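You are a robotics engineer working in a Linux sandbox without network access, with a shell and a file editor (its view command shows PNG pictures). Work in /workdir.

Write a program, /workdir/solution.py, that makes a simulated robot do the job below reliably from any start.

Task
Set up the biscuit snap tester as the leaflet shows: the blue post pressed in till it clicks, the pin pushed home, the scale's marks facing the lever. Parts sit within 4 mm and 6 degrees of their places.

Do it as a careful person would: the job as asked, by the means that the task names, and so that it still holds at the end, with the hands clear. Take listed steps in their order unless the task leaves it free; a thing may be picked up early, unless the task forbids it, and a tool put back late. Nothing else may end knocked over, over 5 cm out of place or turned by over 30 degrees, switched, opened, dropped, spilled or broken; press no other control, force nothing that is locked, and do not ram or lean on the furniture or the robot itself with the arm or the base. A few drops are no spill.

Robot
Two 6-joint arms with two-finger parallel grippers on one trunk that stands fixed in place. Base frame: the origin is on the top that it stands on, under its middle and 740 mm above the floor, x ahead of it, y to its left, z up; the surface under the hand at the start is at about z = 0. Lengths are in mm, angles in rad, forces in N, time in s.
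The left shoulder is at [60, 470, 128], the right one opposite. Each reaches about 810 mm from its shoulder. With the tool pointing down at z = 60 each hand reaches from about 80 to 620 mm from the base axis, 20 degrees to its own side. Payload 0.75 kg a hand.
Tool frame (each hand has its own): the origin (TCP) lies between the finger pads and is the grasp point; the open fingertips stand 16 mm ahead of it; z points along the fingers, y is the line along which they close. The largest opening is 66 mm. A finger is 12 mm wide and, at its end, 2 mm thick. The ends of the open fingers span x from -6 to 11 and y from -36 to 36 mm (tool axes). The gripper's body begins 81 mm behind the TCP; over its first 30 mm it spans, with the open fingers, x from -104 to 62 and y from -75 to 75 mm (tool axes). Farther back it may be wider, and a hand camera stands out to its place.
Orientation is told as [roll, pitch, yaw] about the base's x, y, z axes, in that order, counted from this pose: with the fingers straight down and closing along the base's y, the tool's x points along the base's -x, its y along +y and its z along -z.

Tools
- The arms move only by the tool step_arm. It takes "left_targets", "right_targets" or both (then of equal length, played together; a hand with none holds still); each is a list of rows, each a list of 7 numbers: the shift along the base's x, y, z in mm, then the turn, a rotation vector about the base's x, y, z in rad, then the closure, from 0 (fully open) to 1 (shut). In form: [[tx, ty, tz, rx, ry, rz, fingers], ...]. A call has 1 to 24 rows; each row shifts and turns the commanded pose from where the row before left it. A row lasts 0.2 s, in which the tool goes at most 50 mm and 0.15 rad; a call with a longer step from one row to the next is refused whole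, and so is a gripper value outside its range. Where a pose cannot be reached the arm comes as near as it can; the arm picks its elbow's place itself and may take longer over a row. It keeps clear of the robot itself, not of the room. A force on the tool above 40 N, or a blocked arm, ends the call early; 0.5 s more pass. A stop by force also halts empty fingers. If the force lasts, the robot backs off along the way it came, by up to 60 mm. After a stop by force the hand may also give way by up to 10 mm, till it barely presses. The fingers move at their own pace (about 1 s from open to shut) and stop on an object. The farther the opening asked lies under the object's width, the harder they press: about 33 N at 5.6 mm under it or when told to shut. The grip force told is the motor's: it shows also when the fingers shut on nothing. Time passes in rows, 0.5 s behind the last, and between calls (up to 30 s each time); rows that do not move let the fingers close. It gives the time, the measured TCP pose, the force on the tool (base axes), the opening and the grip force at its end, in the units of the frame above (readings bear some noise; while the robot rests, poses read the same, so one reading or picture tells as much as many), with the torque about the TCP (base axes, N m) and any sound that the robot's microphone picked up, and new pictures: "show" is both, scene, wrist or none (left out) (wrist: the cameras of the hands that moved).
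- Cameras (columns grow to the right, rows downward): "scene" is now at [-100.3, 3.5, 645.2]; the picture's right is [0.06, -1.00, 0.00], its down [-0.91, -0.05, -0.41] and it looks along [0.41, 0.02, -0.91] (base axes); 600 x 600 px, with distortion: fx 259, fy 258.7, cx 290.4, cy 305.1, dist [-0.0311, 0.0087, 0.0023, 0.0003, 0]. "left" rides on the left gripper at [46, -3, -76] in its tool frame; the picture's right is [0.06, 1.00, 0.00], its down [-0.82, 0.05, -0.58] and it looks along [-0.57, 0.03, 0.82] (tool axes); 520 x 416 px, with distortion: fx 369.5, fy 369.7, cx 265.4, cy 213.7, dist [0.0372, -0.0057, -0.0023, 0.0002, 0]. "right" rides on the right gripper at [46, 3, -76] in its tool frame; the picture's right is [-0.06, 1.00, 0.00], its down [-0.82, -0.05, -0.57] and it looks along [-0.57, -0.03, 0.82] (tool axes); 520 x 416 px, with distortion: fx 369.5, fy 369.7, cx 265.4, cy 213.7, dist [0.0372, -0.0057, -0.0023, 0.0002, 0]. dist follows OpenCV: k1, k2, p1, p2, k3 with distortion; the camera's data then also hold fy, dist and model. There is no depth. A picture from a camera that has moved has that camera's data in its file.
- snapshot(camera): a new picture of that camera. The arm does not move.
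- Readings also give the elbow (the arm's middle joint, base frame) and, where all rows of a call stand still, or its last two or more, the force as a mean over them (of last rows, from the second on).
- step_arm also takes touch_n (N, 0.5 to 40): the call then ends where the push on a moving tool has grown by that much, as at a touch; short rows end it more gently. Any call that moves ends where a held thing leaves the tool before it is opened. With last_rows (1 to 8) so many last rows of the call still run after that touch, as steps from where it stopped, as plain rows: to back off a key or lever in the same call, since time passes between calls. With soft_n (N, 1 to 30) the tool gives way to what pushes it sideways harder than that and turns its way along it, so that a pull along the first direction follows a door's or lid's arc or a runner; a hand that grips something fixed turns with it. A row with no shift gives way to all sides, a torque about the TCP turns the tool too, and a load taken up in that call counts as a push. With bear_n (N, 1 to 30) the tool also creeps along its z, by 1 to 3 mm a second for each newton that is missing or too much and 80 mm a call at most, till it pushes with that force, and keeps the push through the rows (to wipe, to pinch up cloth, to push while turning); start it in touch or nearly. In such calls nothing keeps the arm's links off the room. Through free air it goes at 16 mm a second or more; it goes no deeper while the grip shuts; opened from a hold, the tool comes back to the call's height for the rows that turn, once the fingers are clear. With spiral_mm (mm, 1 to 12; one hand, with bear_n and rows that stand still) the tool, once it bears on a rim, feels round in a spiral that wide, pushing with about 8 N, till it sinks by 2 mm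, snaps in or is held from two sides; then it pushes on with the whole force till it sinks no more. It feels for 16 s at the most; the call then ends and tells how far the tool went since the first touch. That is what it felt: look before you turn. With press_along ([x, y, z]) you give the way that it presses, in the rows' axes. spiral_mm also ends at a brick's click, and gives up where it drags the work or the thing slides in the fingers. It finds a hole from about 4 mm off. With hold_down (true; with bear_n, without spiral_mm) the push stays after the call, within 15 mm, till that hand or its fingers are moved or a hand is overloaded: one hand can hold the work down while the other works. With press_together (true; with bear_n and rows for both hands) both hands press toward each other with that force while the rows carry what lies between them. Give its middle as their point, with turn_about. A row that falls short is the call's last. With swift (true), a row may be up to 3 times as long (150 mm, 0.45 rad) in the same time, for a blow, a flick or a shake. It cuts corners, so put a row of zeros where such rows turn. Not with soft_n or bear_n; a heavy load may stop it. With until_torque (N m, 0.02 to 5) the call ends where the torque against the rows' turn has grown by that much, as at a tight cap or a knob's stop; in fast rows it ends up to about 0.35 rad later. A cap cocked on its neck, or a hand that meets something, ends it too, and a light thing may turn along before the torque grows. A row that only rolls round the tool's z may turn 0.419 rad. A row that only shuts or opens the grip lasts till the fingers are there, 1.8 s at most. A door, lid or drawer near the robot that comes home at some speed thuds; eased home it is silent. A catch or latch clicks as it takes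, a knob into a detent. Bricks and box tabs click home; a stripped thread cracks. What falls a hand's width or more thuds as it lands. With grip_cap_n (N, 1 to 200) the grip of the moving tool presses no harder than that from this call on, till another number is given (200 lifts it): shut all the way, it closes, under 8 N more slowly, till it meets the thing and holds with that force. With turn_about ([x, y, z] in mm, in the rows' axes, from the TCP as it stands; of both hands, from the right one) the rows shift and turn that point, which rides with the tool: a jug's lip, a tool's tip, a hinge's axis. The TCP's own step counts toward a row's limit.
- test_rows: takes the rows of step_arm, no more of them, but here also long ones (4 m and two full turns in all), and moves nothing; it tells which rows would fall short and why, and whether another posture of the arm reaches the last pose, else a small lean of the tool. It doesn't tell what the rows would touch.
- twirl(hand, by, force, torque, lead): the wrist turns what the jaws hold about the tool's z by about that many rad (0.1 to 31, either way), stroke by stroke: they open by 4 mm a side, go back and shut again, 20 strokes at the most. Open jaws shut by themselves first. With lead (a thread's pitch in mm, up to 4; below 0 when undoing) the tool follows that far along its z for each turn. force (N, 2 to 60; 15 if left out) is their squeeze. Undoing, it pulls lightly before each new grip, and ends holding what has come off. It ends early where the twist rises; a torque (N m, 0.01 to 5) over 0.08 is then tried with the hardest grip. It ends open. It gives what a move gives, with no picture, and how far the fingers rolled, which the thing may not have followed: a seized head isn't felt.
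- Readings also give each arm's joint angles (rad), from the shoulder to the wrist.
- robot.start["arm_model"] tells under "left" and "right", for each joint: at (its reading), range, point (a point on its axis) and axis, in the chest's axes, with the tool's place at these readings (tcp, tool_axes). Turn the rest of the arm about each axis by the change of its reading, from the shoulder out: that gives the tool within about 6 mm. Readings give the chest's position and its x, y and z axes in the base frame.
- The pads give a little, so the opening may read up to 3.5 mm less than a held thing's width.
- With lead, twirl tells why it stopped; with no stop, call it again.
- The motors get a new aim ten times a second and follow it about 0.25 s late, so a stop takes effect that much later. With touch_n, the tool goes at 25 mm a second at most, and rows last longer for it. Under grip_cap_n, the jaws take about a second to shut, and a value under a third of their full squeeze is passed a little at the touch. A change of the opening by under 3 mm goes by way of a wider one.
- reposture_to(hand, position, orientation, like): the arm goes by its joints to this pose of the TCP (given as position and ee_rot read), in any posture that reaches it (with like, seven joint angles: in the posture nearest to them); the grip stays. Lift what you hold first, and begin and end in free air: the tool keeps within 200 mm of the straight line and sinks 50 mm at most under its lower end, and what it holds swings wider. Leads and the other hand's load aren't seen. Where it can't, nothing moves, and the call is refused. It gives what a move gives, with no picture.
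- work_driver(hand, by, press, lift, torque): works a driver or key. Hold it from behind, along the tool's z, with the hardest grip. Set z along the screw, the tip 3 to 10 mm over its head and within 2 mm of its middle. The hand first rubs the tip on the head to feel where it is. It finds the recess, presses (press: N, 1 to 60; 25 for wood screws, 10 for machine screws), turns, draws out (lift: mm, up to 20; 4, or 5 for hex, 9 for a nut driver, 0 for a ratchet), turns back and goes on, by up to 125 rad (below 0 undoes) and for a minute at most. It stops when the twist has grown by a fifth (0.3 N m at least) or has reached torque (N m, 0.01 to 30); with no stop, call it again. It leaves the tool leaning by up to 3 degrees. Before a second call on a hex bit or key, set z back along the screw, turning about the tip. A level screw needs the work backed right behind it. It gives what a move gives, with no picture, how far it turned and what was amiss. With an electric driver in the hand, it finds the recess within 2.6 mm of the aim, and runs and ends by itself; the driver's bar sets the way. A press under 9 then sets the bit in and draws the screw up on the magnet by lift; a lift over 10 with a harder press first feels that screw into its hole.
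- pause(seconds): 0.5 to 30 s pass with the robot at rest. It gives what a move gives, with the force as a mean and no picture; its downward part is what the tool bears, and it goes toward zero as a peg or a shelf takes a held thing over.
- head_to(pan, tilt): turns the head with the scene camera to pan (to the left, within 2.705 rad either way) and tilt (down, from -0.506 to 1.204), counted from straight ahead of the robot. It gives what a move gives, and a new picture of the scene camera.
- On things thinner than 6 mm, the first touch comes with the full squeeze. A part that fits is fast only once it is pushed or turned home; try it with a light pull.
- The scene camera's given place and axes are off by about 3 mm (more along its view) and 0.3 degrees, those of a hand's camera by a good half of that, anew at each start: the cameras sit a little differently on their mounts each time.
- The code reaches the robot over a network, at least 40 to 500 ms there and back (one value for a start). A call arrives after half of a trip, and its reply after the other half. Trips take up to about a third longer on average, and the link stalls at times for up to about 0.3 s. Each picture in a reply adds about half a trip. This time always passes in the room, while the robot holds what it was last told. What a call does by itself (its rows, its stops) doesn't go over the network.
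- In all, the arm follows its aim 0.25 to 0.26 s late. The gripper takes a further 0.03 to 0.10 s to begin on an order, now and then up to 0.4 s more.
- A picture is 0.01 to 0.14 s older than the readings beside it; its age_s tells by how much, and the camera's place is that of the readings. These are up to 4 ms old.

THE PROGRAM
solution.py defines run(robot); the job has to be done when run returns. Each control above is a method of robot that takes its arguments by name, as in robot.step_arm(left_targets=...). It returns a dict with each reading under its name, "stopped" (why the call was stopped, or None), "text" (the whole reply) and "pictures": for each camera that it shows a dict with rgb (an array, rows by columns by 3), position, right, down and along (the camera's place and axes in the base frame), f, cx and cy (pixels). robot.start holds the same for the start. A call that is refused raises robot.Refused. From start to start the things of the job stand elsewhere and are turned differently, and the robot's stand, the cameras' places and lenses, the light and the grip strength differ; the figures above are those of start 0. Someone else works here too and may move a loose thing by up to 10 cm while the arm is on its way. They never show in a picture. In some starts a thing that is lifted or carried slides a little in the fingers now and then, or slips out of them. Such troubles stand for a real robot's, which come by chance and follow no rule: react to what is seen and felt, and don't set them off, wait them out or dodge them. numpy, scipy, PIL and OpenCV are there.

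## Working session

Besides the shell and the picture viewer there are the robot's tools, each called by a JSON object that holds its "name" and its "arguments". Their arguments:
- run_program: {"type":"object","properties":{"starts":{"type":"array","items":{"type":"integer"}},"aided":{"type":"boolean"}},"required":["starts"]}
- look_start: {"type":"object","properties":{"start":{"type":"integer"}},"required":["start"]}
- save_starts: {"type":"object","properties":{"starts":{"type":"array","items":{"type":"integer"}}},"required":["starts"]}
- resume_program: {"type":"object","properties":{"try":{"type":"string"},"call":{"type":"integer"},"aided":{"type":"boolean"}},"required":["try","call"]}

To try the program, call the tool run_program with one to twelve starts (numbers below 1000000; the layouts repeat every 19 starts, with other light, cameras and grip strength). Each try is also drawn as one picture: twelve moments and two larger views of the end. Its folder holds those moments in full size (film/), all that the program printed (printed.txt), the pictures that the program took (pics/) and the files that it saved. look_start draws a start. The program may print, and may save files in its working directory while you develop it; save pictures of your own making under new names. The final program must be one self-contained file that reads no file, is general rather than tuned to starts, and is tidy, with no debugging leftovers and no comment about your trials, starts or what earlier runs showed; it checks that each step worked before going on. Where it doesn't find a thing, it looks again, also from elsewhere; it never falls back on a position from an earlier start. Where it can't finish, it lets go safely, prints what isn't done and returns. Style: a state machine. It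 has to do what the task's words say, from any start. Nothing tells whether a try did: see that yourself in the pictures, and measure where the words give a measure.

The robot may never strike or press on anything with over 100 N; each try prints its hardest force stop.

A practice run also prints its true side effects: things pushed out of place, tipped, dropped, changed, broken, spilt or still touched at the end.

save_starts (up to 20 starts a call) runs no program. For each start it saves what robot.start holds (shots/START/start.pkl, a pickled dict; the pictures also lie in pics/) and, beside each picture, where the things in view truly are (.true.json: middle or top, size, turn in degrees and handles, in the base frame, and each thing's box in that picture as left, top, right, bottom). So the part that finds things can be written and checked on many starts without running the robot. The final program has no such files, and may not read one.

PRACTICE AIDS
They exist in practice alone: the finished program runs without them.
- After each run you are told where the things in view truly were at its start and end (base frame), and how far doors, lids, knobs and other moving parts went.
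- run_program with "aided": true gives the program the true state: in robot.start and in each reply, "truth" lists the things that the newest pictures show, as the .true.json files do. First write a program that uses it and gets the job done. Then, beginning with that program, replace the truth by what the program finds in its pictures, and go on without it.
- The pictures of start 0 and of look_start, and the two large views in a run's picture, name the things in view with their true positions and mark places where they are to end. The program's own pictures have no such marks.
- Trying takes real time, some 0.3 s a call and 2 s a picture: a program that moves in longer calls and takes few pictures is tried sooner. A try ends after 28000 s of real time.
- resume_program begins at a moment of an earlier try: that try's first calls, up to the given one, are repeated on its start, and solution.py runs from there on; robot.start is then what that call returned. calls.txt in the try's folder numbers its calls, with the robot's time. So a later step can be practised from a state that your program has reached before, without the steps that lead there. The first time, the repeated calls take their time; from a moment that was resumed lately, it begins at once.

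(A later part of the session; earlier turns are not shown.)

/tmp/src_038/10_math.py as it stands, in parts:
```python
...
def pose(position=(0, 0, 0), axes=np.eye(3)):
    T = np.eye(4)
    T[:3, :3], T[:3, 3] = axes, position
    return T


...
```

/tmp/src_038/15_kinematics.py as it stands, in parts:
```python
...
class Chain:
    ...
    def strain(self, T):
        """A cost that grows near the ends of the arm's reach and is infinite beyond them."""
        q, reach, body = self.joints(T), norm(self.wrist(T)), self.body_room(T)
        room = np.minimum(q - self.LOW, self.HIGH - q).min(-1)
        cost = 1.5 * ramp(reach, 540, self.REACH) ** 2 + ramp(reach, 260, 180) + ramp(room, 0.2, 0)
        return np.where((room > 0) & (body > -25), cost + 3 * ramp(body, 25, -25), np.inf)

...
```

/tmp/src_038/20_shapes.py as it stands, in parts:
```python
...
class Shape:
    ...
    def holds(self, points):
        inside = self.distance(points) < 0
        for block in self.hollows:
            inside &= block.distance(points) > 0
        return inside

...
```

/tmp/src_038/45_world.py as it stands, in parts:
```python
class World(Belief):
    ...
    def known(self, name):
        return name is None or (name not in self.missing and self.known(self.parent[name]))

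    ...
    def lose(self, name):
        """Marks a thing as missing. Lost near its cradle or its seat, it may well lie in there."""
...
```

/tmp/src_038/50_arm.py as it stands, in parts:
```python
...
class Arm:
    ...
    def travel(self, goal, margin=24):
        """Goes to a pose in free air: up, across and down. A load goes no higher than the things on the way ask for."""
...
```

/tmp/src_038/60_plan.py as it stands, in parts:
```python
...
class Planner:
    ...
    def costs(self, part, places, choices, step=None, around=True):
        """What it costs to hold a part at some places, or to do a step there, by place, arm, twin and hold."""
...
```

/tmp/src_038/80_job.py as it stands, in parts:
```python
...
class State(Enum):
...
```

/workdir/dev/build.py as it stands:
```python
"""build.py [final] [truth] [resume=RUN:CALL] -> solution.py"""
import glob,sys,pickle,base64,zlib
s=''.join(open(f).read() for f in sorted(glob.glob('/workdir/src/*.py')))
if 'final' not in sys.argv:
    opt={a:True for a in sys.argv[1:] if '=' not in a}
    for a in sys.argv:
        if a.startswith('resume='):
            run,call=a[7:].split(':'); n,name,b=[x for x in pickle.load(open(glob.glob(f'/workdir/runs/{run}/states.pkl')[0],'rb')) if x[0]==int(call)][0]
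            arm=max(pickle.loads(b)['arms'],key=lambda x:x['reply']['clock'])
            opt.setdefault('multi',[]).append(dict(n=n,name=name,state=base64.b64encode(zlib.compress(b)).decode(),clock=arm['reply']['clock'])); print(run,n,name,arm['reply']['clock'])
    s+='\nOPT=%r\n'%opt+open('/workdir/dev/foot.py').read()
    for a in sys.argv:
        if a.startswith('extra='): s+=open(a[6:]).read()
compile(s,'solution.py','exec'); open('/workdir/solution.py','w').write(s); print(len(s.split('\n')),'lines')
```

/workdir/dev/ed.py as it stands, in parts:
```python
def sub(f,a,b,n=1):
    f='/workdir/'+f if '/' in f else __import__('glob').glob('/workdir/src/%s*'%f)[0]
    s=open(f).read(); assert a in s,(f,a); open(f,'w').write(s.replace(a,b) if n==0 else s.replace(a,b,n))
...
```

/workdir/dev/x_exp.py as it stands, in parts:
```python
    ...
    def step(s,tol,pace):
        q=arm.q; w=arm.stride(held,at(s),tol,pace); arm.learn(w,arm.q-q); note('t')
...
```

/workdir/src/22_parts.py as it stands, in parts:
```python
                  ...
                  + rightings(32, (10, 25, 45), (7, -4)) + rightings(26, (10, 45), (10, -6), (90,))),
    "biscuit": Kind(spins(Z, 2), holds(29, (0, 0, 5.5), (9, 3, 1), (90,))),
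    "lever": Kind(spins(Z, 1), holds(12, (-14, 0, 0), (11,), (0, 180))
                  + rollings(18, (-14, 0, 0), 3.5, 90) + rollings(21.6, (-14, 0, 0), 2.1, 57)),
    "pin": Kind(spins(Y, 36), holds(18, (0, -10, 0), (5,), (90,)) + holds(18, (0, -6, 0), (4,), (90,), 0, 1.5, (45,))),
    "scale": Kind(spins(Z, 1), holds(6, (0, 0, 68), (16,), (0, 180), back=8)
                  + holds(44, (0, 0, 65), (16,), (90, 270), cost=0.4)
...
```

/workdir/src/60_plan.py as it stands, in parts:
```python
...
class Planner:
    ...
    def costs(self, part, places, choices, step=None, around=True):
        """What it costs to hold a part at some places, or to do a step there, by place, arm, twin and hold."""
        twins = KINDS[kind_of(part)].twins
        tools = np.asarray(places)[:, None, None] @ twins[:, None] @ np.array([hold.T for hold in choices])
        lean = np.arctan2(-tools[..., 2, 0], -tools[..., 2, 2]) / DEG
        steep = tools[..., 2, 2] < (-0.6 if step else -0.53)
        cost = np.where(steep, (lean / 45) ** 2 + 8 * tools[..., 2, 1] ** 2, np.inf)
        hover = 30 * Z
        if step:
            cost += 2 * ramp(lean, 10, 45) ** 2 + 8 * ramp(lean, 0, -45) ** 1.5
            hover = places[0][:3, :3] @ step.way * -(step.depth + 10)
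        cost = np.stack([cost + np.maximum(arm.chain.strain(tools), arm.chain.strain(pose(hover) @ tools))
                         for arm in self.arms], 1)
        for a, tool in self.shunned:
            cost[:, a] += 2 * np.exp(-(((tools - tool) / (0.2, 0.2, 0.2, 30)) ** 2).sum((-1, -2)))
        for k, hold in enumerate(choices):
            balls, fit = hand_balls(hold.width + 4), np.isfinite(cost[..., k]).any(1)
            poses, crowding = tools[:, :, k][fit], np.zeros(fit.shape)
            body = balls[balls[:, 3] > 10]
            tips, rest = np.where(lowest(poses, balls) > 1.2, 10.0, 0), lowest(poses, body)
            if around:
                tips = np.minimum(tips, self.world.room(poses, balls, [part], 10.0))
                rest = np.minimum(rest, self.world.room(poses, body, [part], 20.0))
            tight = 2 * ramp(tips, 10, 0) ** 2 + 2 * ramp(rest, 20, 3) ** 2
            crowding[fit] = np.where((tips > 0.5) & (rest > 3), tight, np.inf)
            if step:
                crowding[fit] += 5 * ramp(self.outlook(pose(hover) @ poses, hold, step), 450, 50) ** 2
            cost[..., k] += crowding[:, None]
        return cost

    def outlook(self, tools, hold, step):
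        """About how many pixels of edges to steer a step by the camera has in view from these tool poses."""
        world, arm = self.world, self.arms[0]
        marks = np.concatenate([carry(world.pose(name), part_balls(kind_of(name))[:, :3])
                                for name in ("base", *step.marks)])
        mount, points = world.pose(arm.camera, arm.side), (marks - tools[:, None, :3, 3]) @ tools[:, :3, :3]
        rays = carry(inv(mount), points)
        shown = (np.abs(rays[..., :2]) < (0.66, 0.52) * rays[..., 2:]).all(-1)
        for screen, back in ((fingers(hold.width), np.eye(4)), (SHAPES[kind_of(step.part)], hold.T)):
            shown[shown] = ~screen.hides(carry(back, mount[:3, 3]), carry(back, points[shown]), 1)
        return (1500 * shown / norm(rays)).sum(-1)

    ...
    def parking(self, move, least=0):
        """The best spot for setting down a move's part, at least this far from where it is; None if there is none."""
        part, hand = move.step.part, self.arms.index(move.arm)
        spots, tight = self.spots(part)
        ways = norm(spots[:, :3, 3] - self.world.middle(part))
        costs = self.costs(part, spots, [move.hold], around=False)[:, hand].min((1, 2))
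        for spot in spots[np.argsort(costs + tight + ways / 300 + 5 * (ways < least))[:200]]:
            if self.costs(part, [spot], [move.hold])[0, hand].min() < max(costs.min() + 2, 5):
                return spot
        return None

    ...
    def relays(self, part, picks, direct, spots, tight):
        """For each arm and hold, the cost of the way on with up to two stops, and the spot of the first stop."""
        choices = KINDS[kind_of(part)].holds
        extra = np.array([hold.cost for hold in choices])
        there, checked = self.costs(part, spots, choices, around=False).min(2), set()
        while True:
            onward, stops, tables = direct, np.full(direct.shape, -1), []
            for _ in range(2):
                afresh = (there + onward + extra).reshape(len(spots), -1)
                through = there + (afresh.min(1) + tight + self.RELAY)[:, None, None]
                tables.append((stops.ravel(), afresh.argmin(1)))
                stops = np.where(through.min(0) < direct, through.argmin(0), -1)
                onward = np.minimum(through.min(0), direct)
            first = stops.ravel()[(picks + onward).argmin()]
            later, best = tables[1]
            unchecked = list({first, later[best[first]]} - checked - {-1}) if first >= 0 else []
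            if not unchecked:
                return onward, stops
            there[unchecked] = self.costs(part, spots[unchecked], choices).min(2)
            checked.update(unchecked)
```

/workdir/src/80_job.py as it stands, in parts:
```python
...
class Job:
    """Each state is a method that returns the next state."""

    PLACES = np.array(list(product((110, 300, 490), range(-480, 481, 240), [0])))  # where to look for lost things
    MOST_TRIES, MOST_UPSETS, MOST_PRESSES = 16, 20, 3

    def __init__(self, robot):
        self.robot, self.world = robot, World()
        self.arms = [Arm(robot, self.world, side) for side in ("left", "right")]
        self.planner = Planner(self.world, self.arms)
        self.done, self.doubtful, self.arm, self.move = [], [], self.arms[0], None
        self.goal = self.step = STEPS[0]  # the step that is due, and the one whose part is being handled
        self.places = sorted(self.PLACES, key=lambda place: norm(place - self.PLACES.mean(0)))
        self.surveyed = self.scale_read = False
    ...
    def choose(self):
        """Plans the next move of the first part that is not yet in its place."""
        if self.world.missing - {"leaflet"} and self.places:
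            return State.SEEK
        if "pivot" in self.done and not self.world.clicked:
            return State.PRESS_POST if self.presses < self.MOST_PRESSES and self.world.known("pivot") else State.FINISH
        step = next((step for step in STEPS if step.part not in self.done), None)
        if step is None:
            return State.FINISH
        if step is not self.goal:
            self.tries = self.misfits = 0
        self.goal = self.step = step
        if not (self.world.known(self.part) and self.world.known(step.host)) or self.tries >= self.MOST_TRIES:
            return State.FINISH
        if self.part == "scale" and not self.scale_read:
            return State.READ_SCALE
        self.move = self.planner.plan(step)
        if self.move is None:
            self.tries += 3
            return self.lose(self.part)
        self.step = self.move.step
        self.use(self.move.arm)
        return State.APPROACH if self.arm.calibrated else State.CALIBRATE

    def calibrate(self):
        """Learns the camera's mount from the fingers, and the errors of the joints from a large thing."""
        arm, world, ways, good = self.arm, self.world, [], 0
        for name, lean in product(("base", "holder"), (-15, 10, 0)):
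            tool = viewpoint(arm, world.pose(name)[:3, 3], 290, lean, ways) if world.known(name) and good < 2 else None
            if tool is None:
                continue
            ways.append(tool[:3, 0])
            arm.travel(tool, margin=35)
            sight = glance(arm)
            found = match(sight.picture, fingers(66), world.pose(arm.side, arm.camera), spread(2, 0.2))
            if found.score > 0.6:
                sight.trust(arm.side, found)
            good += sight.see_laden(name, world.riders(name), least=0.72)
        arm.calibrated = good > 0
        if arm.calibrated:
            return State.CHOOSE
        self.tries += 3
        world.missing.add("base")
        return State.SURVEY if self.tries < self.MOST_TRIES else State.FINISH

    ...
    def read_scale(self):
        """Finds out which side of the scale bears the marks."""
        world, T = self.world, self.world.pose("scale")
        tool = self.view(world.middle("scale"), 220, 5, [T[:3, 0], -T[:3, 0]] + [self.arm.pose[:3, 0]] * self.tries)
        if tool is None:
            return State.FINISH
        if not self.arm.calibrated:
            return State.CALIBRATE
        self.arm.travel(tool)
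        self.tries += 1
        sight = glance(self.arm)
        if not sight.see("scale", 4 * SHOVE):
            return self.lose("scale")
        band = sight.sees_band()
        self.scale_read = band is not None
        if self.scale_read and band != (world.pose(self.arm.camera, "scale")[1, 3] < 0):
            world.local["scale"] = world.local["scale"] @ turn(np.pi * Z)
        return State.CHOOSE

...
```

```bash
cd /workdir/dev && export OMP_NUM_THREADS=1 OPENBLAS_NUM_THREADS=1; cat > /tmp/e22.py <<'E'
import sys; sys.path.insert(0,'/workdir/dev')
from ed import *
sub('60','''    def outlook(self''','''    def rough_costs(self, part, spots, choices):
        """What it costs to hold a part at many spots, whatever stands around them, by spot, arm and hold."""
        batches = np.array_split(spots, len(spots) // 50 + 1)
        return np.concatenate([self.costs(part, batch, choices, around=False).min(2) for batch in batches])

    def outlook(self''')
sub('60','self.costs(part, spots, [move.hold], around=False)[:, hand].min((1, 2))','self.rough_costs(part, spots, [move.hold])[:, hand, 0]')
sub('60','self.costs(part, spots, choices, around=False).min(2), set()','self.rough_costs(part, spots, choices), set()')
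sub('60','''        cost = np.stack([cost + np.maximum(arm.chain.strain(tools), arm.chain.strain(pose(hover) @ tools))
                         for arm in self.arms], 1)
''','''        cost, ends = np.stack([cost] * len(self.arms), 1), np.array([tools[steep], pose(hover) @ tools[steep]])
        for a, arm in enumerate(self.arms):
            cost[:, a][steep] += arm.chain.strain(ends).max(0)
''')
sub('80','''    PLACES = np.array(list(product((110, 300, 490), range(-480, 481, 240), [0])))  # where to look for lost things
''','''    PLACES = np.array(list(product((110, 300, 490), range(-480, 481, 240), [0])))  # where to look for lost things
    PLACES_BETWEEN = np.array(list(product((205, 395), range(-360, 361, 240), [0])))
''')
sub('80','''        if not (self.world.known(self.part) and self.world.known(step.host)) or self.tries >= self.MOST_TRIES:
            return State.FINISH
''','''        if self.tries >= self.MOST_TRIES:
            return State.FINISH
        if not (self.world.known(self.part) and self.world.known(step.host)):
            self.tries, self.places = self.tries + self.MOST_TRIES // 2, list(self.PLACES_BETWEEN)
            return State.SURVEY
''')
sub('80','''        if tool is None:
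            return State.FINISH
        if not self.arm.calibrated:
            return State.CALIBRATE
        self.arm.travel(tool)
        self.tries += 1
''','''        self.tries += 1
        if tool is None:
            return self.lose("scale")
        if not self.arm.calibrated:
            return State.CALIBRATE
        self.arm.travel(tool)
''')
sub('22','(9, 3, 1), (90,)','(9, 3, 1, -1), (90,)')
sub('22','''holds(18, (0, -6, 0), (4,), (90,), 0, 1.5, (45,))),''','''holds(18, (0, -6, 0), (4,), (90,), 0, 1.5, (45,))
                + holds(7.8, (0, 20, 0), (1,), (90,), cost=1.5)),''')
E
python3 /tmp/e22.py; cat ../src/15_kinematics.py; cat ../src/21_models.py; sed -n 1,220p ../src/78_fit.py
```

```text
# ---------------------------------------------------------------- arm geometry

class Chain:
    """An arm's six joints: waist, shoulder, elbow, forearm roll, wrist pitch, wrist roll."""

    CRANK, UPPER, FORE, HAND, REACH = 59.5, 300.0, 300.0, 200.0, 595.0
    AXES = (Z, Y, Y, Z, Y, Z)
    LOW = np.array([-2.7, -1.6, 0.57, -2.2, 0.25, -2.9])
    HIGH = np.array([2.7, 1.17, 2.9, 2.2, 2.12, 2.9])
    SPARE = np.array([0.1, 0.03, 0.1, 0.1, 0.06, 0.13])

    def __init__(self, shoulder):
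        self.shoulder = np.array(shoulder, float)
        self.links = [pose(shift) for shift in
                      (self.shoulder, 0 * Z, (self.CRANK, 0, self.UPPER), self.FORE * Z, 0 * Z, 0 * Z, self.HAND * Z)]

    def frames(self, q, links):
        """The frame behind each joint, then the tool's."""
        frames = [np.eye(4)]
        for link, axis, angle in zip(links, self.AXES, q):
            frames.append(frames[-1] @ link @ turn(axis * angle))
        return frames[1:] + [frames[-1] @ links[-1]]

    def tool(self, q):
        return self.frames(q, self.links)[-1]

    def wrist(self, T):
        return T[..., :3, 3] - self.HAND * T[..., :3, 2] - self.shoulder

    def joints(self, T):
        """Joint angles for one tool pose or an array of them."""
        x, y, z = np.moveaxis(self.wrist(T), -1, 0)
        upper, crank = np.hypot(self.CRANK, self.UPPER), np.arctan2(self.CRANK, self.UPPER)
        cosine = (x * x + y * y + z * z - upper ** 2 - self.FORE ** 2) / (2 * upper * self.FORE)
        bend = np.arccos(np.clip(cosine, -1, 1))
        rise = np.arctan2(np.hypot(x, y), z) - np.arctan2(self.FORE * np.sin(bend), upper + self.FORE * np.cos(bend))
        waist, slope = np.arctan2(y, x), rise + bend
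        across = np.stack([-np.sin(waist), np.cos(waist), 0 * waist], -1)
        along = np.stack([np.cos(waist) * np.sin(slope), np.sin(waist) * np.sin(slope), np.cos(slope)], -1)
        M = np.stack([np.cross(across, along), across, along], -2) @ T[..., :3, :3]
        return np.stack([waist, rise - crank, bend + crank, np.arctan2(M[..., 1, 2], M[..., 0, 2]),
                         np.arccos(np.clip(M[..., 2, 2], -1, 1)), np.arctan2(M[..., 2, 1], -M[..., 2, 0])], -1)

    def body_room(self, T):
        """The room left till the robot stops the palm short of the arm's stand, or the forearm short of the mast."""
        q = self.joints(T)
        waist, rise = q[..., 0], q[..., 1] + np.arctan2(self.CRANK, self.UPPER)
        elbow = self.UPPER * np.stack([np.cos(waist) * np.sin(rise), np.sin(waist) * np.sin(rise), np.cos(rise)], -1)
        forearm = self.shoulder + np.linspace(elbow, self.wrist(T), 5)
        mast = norm(np.cross(forearm - 27 * X, rot(-15 * DEG * Y) @ Z)).min(0) - 95
        return np.minimum(norm(T[..., :3, 3] - 80 * T[..., :3, 2] - self.shoulder + 58 * Z) - 180, mast)

    def strain(self, T):
        """A cost that grows near the ends of the arm's reach and is infinite beyond them."""
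        q, reach, body = self.joints(T), norm(self.wrist(T)), self.body_room(T)
        room = np.minimum(q - self.LOW, self.HIGH - q).min(-1)
        cost = 1.5 * ramp(reach, 540, self.REACH) ** 2 + ramp(reach, 260, 180) + ramp(room, 0.2, 0)
        return np.where((room > 0) & (body > -25), cost + 3 * ramp(body, 25, -25), np.inf)

    def nearest(self, T):
        """Joint angles that come as near to a tool pose as the arm can."""
        wrist = self.wrist(T)
        beyond = unit(wrist) * max(norm(wrist) - self.REACH - 4, 0)
        return np.clip(self.joints(pose(-beyond) @ T), self.LOW - self.SPARE, self.HIGH + self.SPARE)


def pocket(x, y, length, width):
    return Block((x - length / 2, x + length / 2), (y - width / 2, y + width / 2), (8, 20), hollow=True)


def prong(xs, ys, foot, top, chamfer):
    inset = [(a + chamfer + 0.05, b - chamfer - 0.05) for a, b in (xs, ys)]
    return Block(xs, ys, (foot, top - chamfer)), Wedge((top - chamfer, xs, ys), (top, *inset))


def fork(length, width, floor, top):
    xs = (-length / 2, length / 2)
    return (Block(length, width, (0, floor)), *prong(xs, (-width / 2, -6.8), floor, top, 1.9),
            *prong(xs, (6.8, width / 2), floor, top, 1.9))


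def disc(width, height):
    return Shape("brass", Block(width, width, (0, height), axis=2), Block(9.7, 9.7, (0, height), axis=2, hollow=True))


@cache
def fingers(width):
    near, splay = width / 2, 5 * (1 - width / 66)
    return Shape("dark", *(Wedge((-60, (-14.5, 26.8), sorted((s * (near + splay), s * (near + 22.2)))),
                                 (16.3, (-1.6, 8.4), sorted((s * near, s * (near + 2))))) for s in (1, -1)))


SHAPES = {
    "base": Shape("white", Block(310, 120, (0, 20)), pocket(-115, 0, 27, 33), pocket(0, 0, 71, 39),
                  pocket(0, 31, 45, 13), pocket(0, -31, 45, 13), pocket(68, 0, 17, 29), pocket(118, 44, 45, 17)),
    "cup": Shape("white", Block(70, 38, (0, 28), fillet=1.2, corner=4),
                 Block(64, 32, (3, 28), hollow=True, fillet=1.2, corner=1.5)),
    "support": Shape("red", Block(44, 12, (0, 40)), *prong((-22, -15.7), (-6, 6), 40, 45, 1.4),
                     *prong((15.7, 22), (-6, 6), 40, 45, 1.4)),
    "guide": Shape("green", *fork(16, 28, 48.7, 85)),
    "pivot": Shape("blue", *fork(26, 32, 62.5, 87), Block(8.9, 32, (67.55, 76.45), axis=1, hollow=True)),
    "scale": Shape("white", Block(44, 16, (0, 21), fillet=0.3), Block(44, 6, (21, 100), fillet=0.8)),
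    "biscuit": Shape("wood", Block(29, 82, (0, 11), fillet=1.8, corner=2)),
    "rest": Shape("wood", Block(60, 100, (0, 3)), Block(16, 56, (3, 13))),
    "lever": Shape("metal", Block((-117.7, 119.5), 12, 18), Block((-139.5, -117.7), 26, 18, colour="dark"),
                   Block((119.5, 139.5), 20, 18), Wedge((-21, (8.5, 14.5), (-6, 6)), (-9, (3, 20), (-6, 6)), "dark"),
                   Block((125, 134), 9, 18, axis=2, hollow=True), Block((-108, -99), 12, 9, axis=1, hollow=True)),
    "pin": Shape("brass", Block(18, (-16, 0), 18, axis=1, fillet=1.2),
                 Block(7.8, (0, 38), 7.8, axis=1, fillet=2.7, colour="metal")),
    "holder": Shape("wood", Block(200, 120, (0, 18)), Block((41.5, 50.5), (-34.5, -25.5), (3, 18), axis=2, hollow=True),
                    Block((-81, -67), (21, 49), (18, 34)), Block((67, 81), (21, 49), (18, 34)),
                    Block((-75, -55), (-38, -8), (18, 30))),
    "carrier": Shape("dark", Block(52, 52, (12, 16), axis=2), Block(8, 8, (16, 60), axis=2, fillet=2.7, colour="metal"),
                     Block(8, 8, (0, 12), axis=2, colour="metal")),
    "large": disc(50, 12), "medium": disc(37, 11.8), "small": disc(28, 10.6),
    "leaflet": Shape("white", Wedge((0, (-210, 210), (-100, 97)), (265, (-210, 210), (34, 39)))),
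    "mast": Shape("metal", Block(112, 112, (0, 60), axis=2), Block(80, 80, (60, 115), axis=2),
                  Wedge((115, (-30, 22), (-22, 22)), (560, (-150, -100), (-18, 18)))),
    "stand": Shape("dark", Block((-200, 40), 204, (0, 20)), Block(210, 210, (0, 20), axis=2),
                   Block(150, 150, (20, 80), axis=2), Block(110, 110, (80, 160), axis=2)),
}
CRADLES = {"holder": {"lever": (3.5, 35, 43), "pin": (-65, -42, 34)}, "rest": {"biscuit": (0, 0, 13.3)}}
FLOORS = ("base", *CRADLES)  # things that a part may fall onto
RED_BAND = np.array(list(product(range(-15, 16, 6), [-3], (30, 35, 40))))  # on the scale's marked side


# ---------------------------------------------------------------- seating a part

class Fitting:
    """The last millimetres of a step: the held part is lined up by sight and eased into its seat."""

    def __init__(self, arm, step):
        self.arm, self.world, self.step, self.kind = arm, arm.world, step, kind_of(step.part)

    @property
    def seat(self):
        return self.world.seat(self.step)

    def error(self, tip=np.eye(4)):
        """Where a frame on the part lies, and how it is turned, in the frame of the seat."""
        return offset(inv(self.seat) @ self.world.pose(self.step.part) @ tip, np.eye(4))

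    def short(self):
        """How far the part still is from its seat, along its way in."""
        return -self.error()[:3] @ self.step.way

    def engaged(self, depth=-1.0):
        """Whether the part is this deep on its way in, so that it can only go on or back."""
        error = self.error()
        in_line = norm(np.cross(error[:3], self.step.way)) < 12 and norm(error[3:]) < 1
        return in_line and self.short() < self.step.depth - depth

    def bottom(self):
        """No part can be deeper than its seat: where it seems so, the belief is put right."""
        step, way = self.step, np.r_[self.step.way, 0, 0, 0]
        if self.short() < -0.5:
            raised_part = nudge(self.world.pose(step.part, step.host), (self.short() + 0.5) * way)
            self.world.fuse(step.part, step.host, raised_part, 25 * np.outer(way, way))

    def misfit(self):
        """How far off its seat the part is seen, as a share of what is allowed; None if it does not show."""
        world, step, sight = self.world, self.step, glance(self.arm)
        loose = {"lever": X, "pin": Y}.get(step.part, 0 * X)  # the way in which nothing but the hand has placed it
        world.put(step.part, step.host, pose(step.seat + loose * self.error()[:3]), spread(0.5 + 2 * loose, 0.7))
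        if step.host in ("lever", "carrier"):
            world.loosen("lever", spread(0.3, (0.3, 0.5, 0.3)))
        sight.see_laden("base", step.marks)
        if not sight.see(step.part, spread(3, 3), spread((4, 4, 12), 6)):
            return None
        self.bottom()
        error = self.error()
        return max(norm(error[:3]) / 4, norm(error[3:]) / (6 * DEG), -error[:3] @ loose / 2)

    def before(self, short, aside=(0, 0, 0)):
        return self.seat @ pose(aside - short * np.array(self.step.way))

    def look(self):
        """Whether the part shows in the fingers, and the tester where it is believed."""
        sight = glance(self.arm)
        return all([sight.sees_load(self.arm), sight.see_laden("base", self.step.marks)])

    def line_up(self, short, tolerance, tries=6, aside=(0, 0, 0), tip=np.eye(4)):
        return self.arm.trim(self.arm.held @ tip, self.before(short, aside) @ tip, tolerance, tries)

    def go(self, wanted, tolerance, aside=(0, 0, 0), tip=np.eye(4), force=0.0):
        """Whether one stride takes the part on by a fair share of the wanted length."""
        start, push = self.short(), force * self.seat[:3, :3] @ self.step.way
        self.arm.stride(self.arm.held @ tip, self.before(start - wanted, aside) @ tip, tolerance, push)
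        return start - self.short() > 0.3 * wanted

    def enter(self, stride, tolerance, patience, tip=np.eye(4)):
        """Whether the part gets past the first touch. It goes on only while in line, and feels round if stuck."""
        stalls, way = 0, np.array(self.step.way)
        for k in range(8 + 3 * patience):
            if self.engaged(4) or stalls > patience:
                break
            wiggle = 0.35 * max(stalls - 2, 0) * rot(2.2 * k * way) @ X
            share = ramp(norm(np.cross(self.error(tip)[:3], way)), 1.6 + self.engaged(2), 0.7)
            went = self.go(share * (stride + 0.3 * min(stalls, 3)), tolerance, wiggle, tip)
            stalls = max(stalls + (share > 0.5) * (-1 if went else 1), 0)
        return self.engaged(3)

    def advance(self, short, stride, tolerance, aside=(0, 0, 0)):
        """Whether the part goes on to this distance from its seat, in strides and without force."""
        stalls = 0
        while self.short() > short + 1 and stalls < 3:
            left = self.short() - short
            went = self.go(min(stride, left, 0.6 * left + 0.7), tolerance, aside, force=0.3 * stalls)
            stalls = max(stalls - 0.5, 0) if went else stalls + 1
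        return stalls < 3

    def back_out(self):
        self.arm.ease()
        way = self.seat[:3, :3] @ self.step.way
        for _ in range(8):
            left = self.step.depth + 7 - self.short()
            if left > 2:
                self.arm.press(np.eye(4), pose(-way * min(left, 12)) @ self.arm.pose)

    def run(self):
        """Whether the part went in far enough to let go of it."""
        way_in = {"biscuit": self.lay_biscuit, "lever": self.lay_lever, "pin": self.push_pin,
                  "large": self.thread, "medium": self.thread, "small": self.thread}.get(self.kind, self.plug)
        for attempt in range(5 if way_in == self.plug else 3):
            if attempt or (way_in == self.plug and self.engaged()):
                self.back_out()
            if way_in(attempt):
                return True
            if self.step.host != "base" and not self.world.clicked:
                break
        return False

    def corners(self, slopes):
        """The corners toward which the arm can tilt the part; the one farthest from the camera is liked best."""
        ahead = -np.sign(carry(inv(self.seat), self.world.pose(self.arm.camera)[:3, 3]))
        ways = ahead * [(1, 1, 0), (1, -1, 0), (-1, 1, 0), (-1, -1, 0)]
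        above = self.before(self.step.depth + 7)
        tools = [above @ turn(np.cross(Z, way * slopes)) @ inv(self.arm.held) for way in ways]
        strains = self.arm.chain.strain(np.array([self.arm.chain.tool(self.arm.solve(tool)) for tool in tools]))
        return ways[np.argsort(strains + (0, 0.4, 0.8, 0.9))[:max(np.isfinite(strains).sum(), 1)]]

    def plug(self, attempt):
        """The tilted part dips one corner into its pocket, slides to the pocket's corner and rights itself."""
        arm, depth, light = self.arm, self.step.depth, self.kind == "carrier"
        foot, swing = (np.array([2.8, 2.8, 0]), 20) if light else (SHAPES[self.kind].high * (1, 1, 0), 0.5)
        slopes = np.minimum(np.where(foot < foot.max(), 1.75, 1.25) / (foot + 0.01), 9 * DEG)
        ways = self.corners(slopes)
        way = ways[max(attempt - 1, 0) % len(ways)]
        tip, inset, tilt = pose(way * foot), min(2.2, 0.4 * foot[:2].min()), np.cross(Z, way * slopes)

        def aim(inset, sunk, share=1.0):
            return self.seat @ tip @ pose((depth - sunk) * Z - inset * way, rot(share * tilt))

        def lean(goal, sideways, down):
            arm.press(arm.held @ tip, goal, self.seat[:3, :3] @ (sideways * way - down * Z) * (0.35 if light else 1))

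        def sunk():
            return depth - self.error(tip)[2]

        def gaps():
            return (foot - self.error(tip)[:3] * way)[:2]

        arm.trim(arm.held @ tip, aim(inset, -7), (1.5, 1.5, 2, 1.2, 1.2, 2 * swing), 3)
        self.look()
        arm.trim(arm.held @ tip, aim(inset, -3), (0.9, 0.9, 1.5, 1.2, 1.2, swing), 5)
        for down in (0.3, 1):
            if sunk() < min(1.6, 0.2 * foot[:2].min()):
                lean(aim(inset, 3.5), 0, down)
        for sideways in (0.5, 1.2):
            if gaps().max() > 0.2 and gaps().min() > -1.2:
                lean(aim(-0.5, 3.5), sideways, 1.2)
        if gaps().min() < -1.2 and sunk() < 0.8:
            return False
        for k in range(6):
            deeper = min(sunk() + 3, depth)
            lean(aim(-0.5, deeper, min(ramp(deeper, 9, 2), ramp(k, 3, 0))), 0.8 * ramp(sunk(), 8, 3), 1 + 0.6 * k)
            if self.short() < 0.8 + light or (k >= 2 and sunk() < 2.5):
                break
        for down in (2, 3, 0):
            self.look()
            if sunk() < 3 or not down or (self.short() < 1.2 + light and norm(self.error()[3:5]) < 2.5 * DEG):
                break
            lean(aim(0, depth, 0), 0, down)
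        if self.short() > depth - 5 or norm(self.error()[3:5]) > 4 * DEG:
            return False
        for force in (6, 10, 14, 18):
            if self.kind == "pivot" and not self.world.clicked:
                arm.press(arm.held, self.seat, -force * Z)
        return True

    def lay_biscuit(self, _):
        self.line_up(self.step.depth + 5, (1, 1.5, 2, 1.5, 2, 1.5), 3)
        self.look()
        self.line_up(self.step.depth + 2, (0.6, 1, 1.2, 1, 2, 0.8))
        self.line_up(1, (0.9, 1.5, 1, 1.2, 3, 1.2), 3)
        return self.short() < 4

    def lay_lever(self, _):
        """The lever sinks into the slots with its counterweight well clear of the post, then slides up to it."""
        if not self.engaged(12):
            aside, tolerance = (-5, 0, 0), (1, 0.6, 1, 1.2, 0.6, 0.3)
            self.line_up(self.step.depth + 8, (2, 1, 2, 1.5, 1, 0.6), 3, aside)
            self.look()
            self.line_up(self.step.depth + 4, (1.5, 0.6, 1.5, 1.2, 0.7, 0.3), 6, aside)
            if not self.advance(12, 6, tolerance, aside):
                return False
            self.look()
            self.advance(1.5, 6, tolerance, aside)
        stalls = 0
        for _ in range(7):
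            start = self.error()[0]
            if abs(start) < 0.6 or stalls > 1:
                break
            wanted = np.clip(-start, -2.2, 2.2)
            self.arm.press(self.arm.held, self.before(min(self.short(), 1.5), X * (start + wanted)))
            stalls += (self.error()[0] - start) / wanted < 0.3
        return self.short() < 6

    def push_pin(self, _):
        """The pin bears slightly down on the post, so as not to lift it, and is wiggled where it sticks."""
        tip, stalls = pose(38 * Y), 0
        if not self.engaged(4):
            self.line_up(self.step.depth + 8, (1, 2, 1, 1, 10, 1), 4, tip=tip)
            self.look()
            self.line_up(self.step.depth + 2.5, (0.6, 1.5, 0.5, 0.8, 10, 0.8), 7, tip=tip)
            if not self.enter(3, (0.6, 1, 0.5, 1.3, 10, 1.3), 2, tip):
                return False
        while self.short() > 0.5 and stalls < (7 if self.short() > 2 else 2) and self.world.clicked:
            wiggle, inside = 0.7 * bool(stalls) * rot(2.2 * stalls * Y) @ X, pose((19 + self.short() / 2) * Y)
            stride = min(6, 0.7 * self.short() + 1.2)
            went = self.go(stride, (0.6, 1, 0.5, 0.9, 10, 0.9), wiggle - 0.3 * Z, inside, 0.4 * stalls)
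            stalls = 0 if went else stalls + 1
        self.look()
        return self.short() < 11

    def thread(self, _):
        """A push on the lever's end would pull the blue post out, so a weight feels its way in short strides."""
        tolerance = (0.6, 0.6, 0.8, 1.8, 1.8, 25)
        if not self.engaged(4):
            self.line_up(self.step.depth + 7, (1.2, 1.2, 2, 1.5, 1.5, 15), 3)
            self.look()
            self.line_up(self.step.depth + 2.5, (0.6, 0.6, 1.5, 1.5, 1.5, 15))
            if not self.enter(1.7, tolerance, 5):
                return False
        self.advance(0.5, 4, tolerance)
        return self.short() < 6
```

```bash
cd /workdir; (time timeout 250 dev/rq plan show 038_start140:64,65 038_start144:64 038_start145:89 038_start146:169 038_start149:113 038_start138:83 038_start143:89) 2>&1 | tail -12; grep -n "search p.* pin" runs/038_start149/log.txt | cut -c1-110 | head -20
```

```text
140 p64 biscuit T .93 (was .93) .8s sh.88 z0 UP plan biscuit w29 c2.0 0s
140 p65 biscuit T .92 (was .93) .6s sh.88 z0 UP plan biscuit w29 c2.0 0s
144 p64 biscuit T .72 (was .72) 1.4s  z0 UP plan biscuit w29 c2.3 0s
145 p89 pin T .62 (was .61) 2.3s  z9 up[. -.13 .99] low .2 plan carrier w8 c1.1 relay 0s
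146 p169 pin T .75 (was .72) .6s  z9 up[. -.13 .99] low .2 plan pin w8 c5.8 relay 5s
149 p113 pin T .67 (was .70) 1.0s  z9 up[. -.13 .99] low .2 NOPLAN 1s
138 p83 lever False .39 (was .39) 74.6s
143 p89 lever False .49 (was .47) 134.7s

real	3m34.180s
user	3m30.869s
sys	0m13.239s
822: 549  1518    search p113 pin True 0.70 [ 415.1 -221.4    8.9] up 0.99 1.3s
826: 551  1523    search p114 pin True 0.76 [ 415.1 -221.3    8.9] up 0.99 1.4s
830: 553  1528    search p115 pin True 0.69 [ 369.5 -253.5   31.2] up 1.00 1.5s
863: 569  1578    search p119 pin True 0.70 [ 415.4 -221.7    8.9] up 0.99 1.7s
867: 571  1584    search p120 pin True 0.74 [ 415.9 -221.4    8.9] up 0.99 3.0s
871: 573  1591    search p121 pin True 0.72 [ 415.6 -221.3    8.9] up 0.99 2.8s
875: 575  1599    search p122 pin True 0.71 [ 415.7 -221.6    8.9] up 0.99 3.0s
```

View /workdir/pics/m.png

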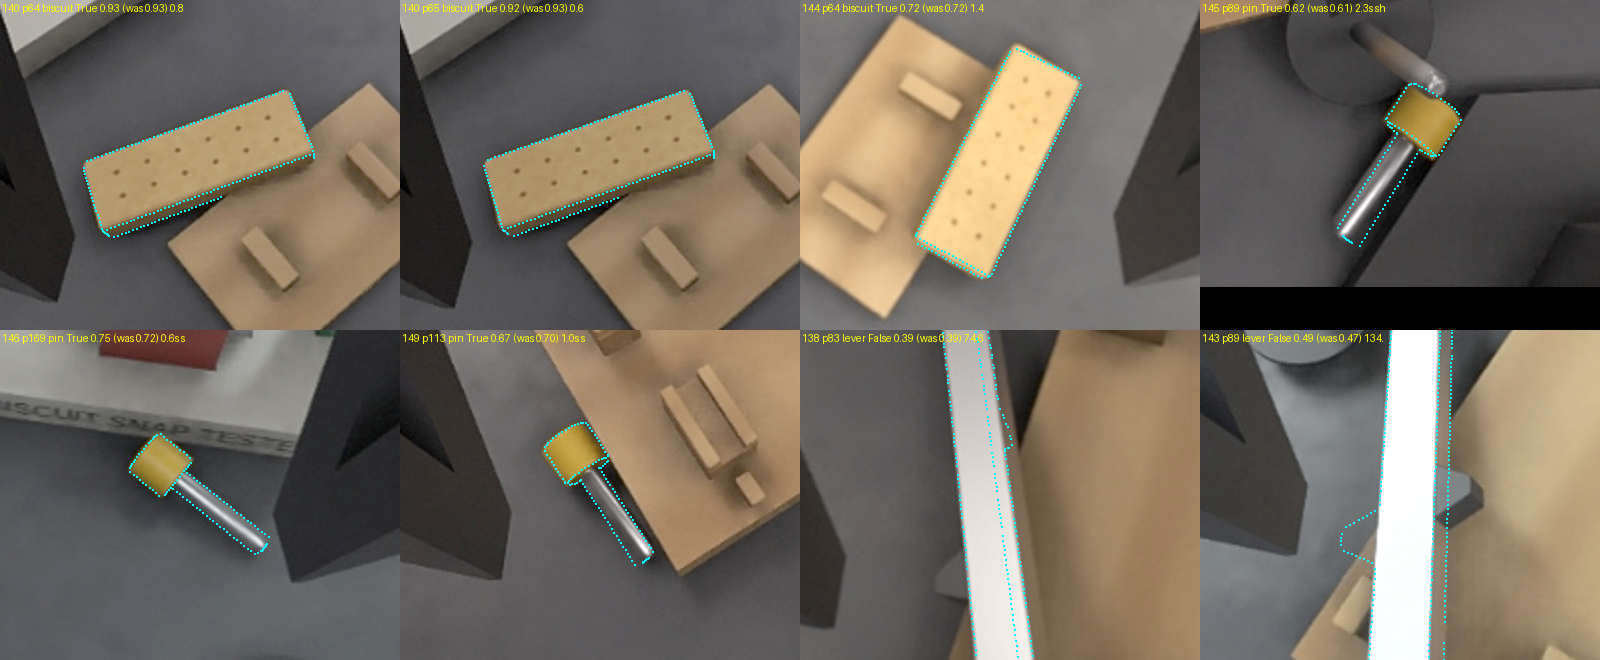

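```bash
cd /workdir; export OMP_NUM_THREADS=1 OPENBLAS_NUM_THREADS=1; awk 'length>120' src/*.py; python3 dev/build.py truth && timeout 200 python3 dev/fake.py 7 | tail -5; python3 dev/build.py; rm -rf /tmp/src_039; cp -r src /tmp/src_039; df -h /workdir | tail -1
```

```text
2432 lines
The tester is set up.
calls 479 pics 95 sim 884.4000000000458 cpu 39 real 39
2432 lines
/dev/vda        252G  5.4G   76G   7% /
```

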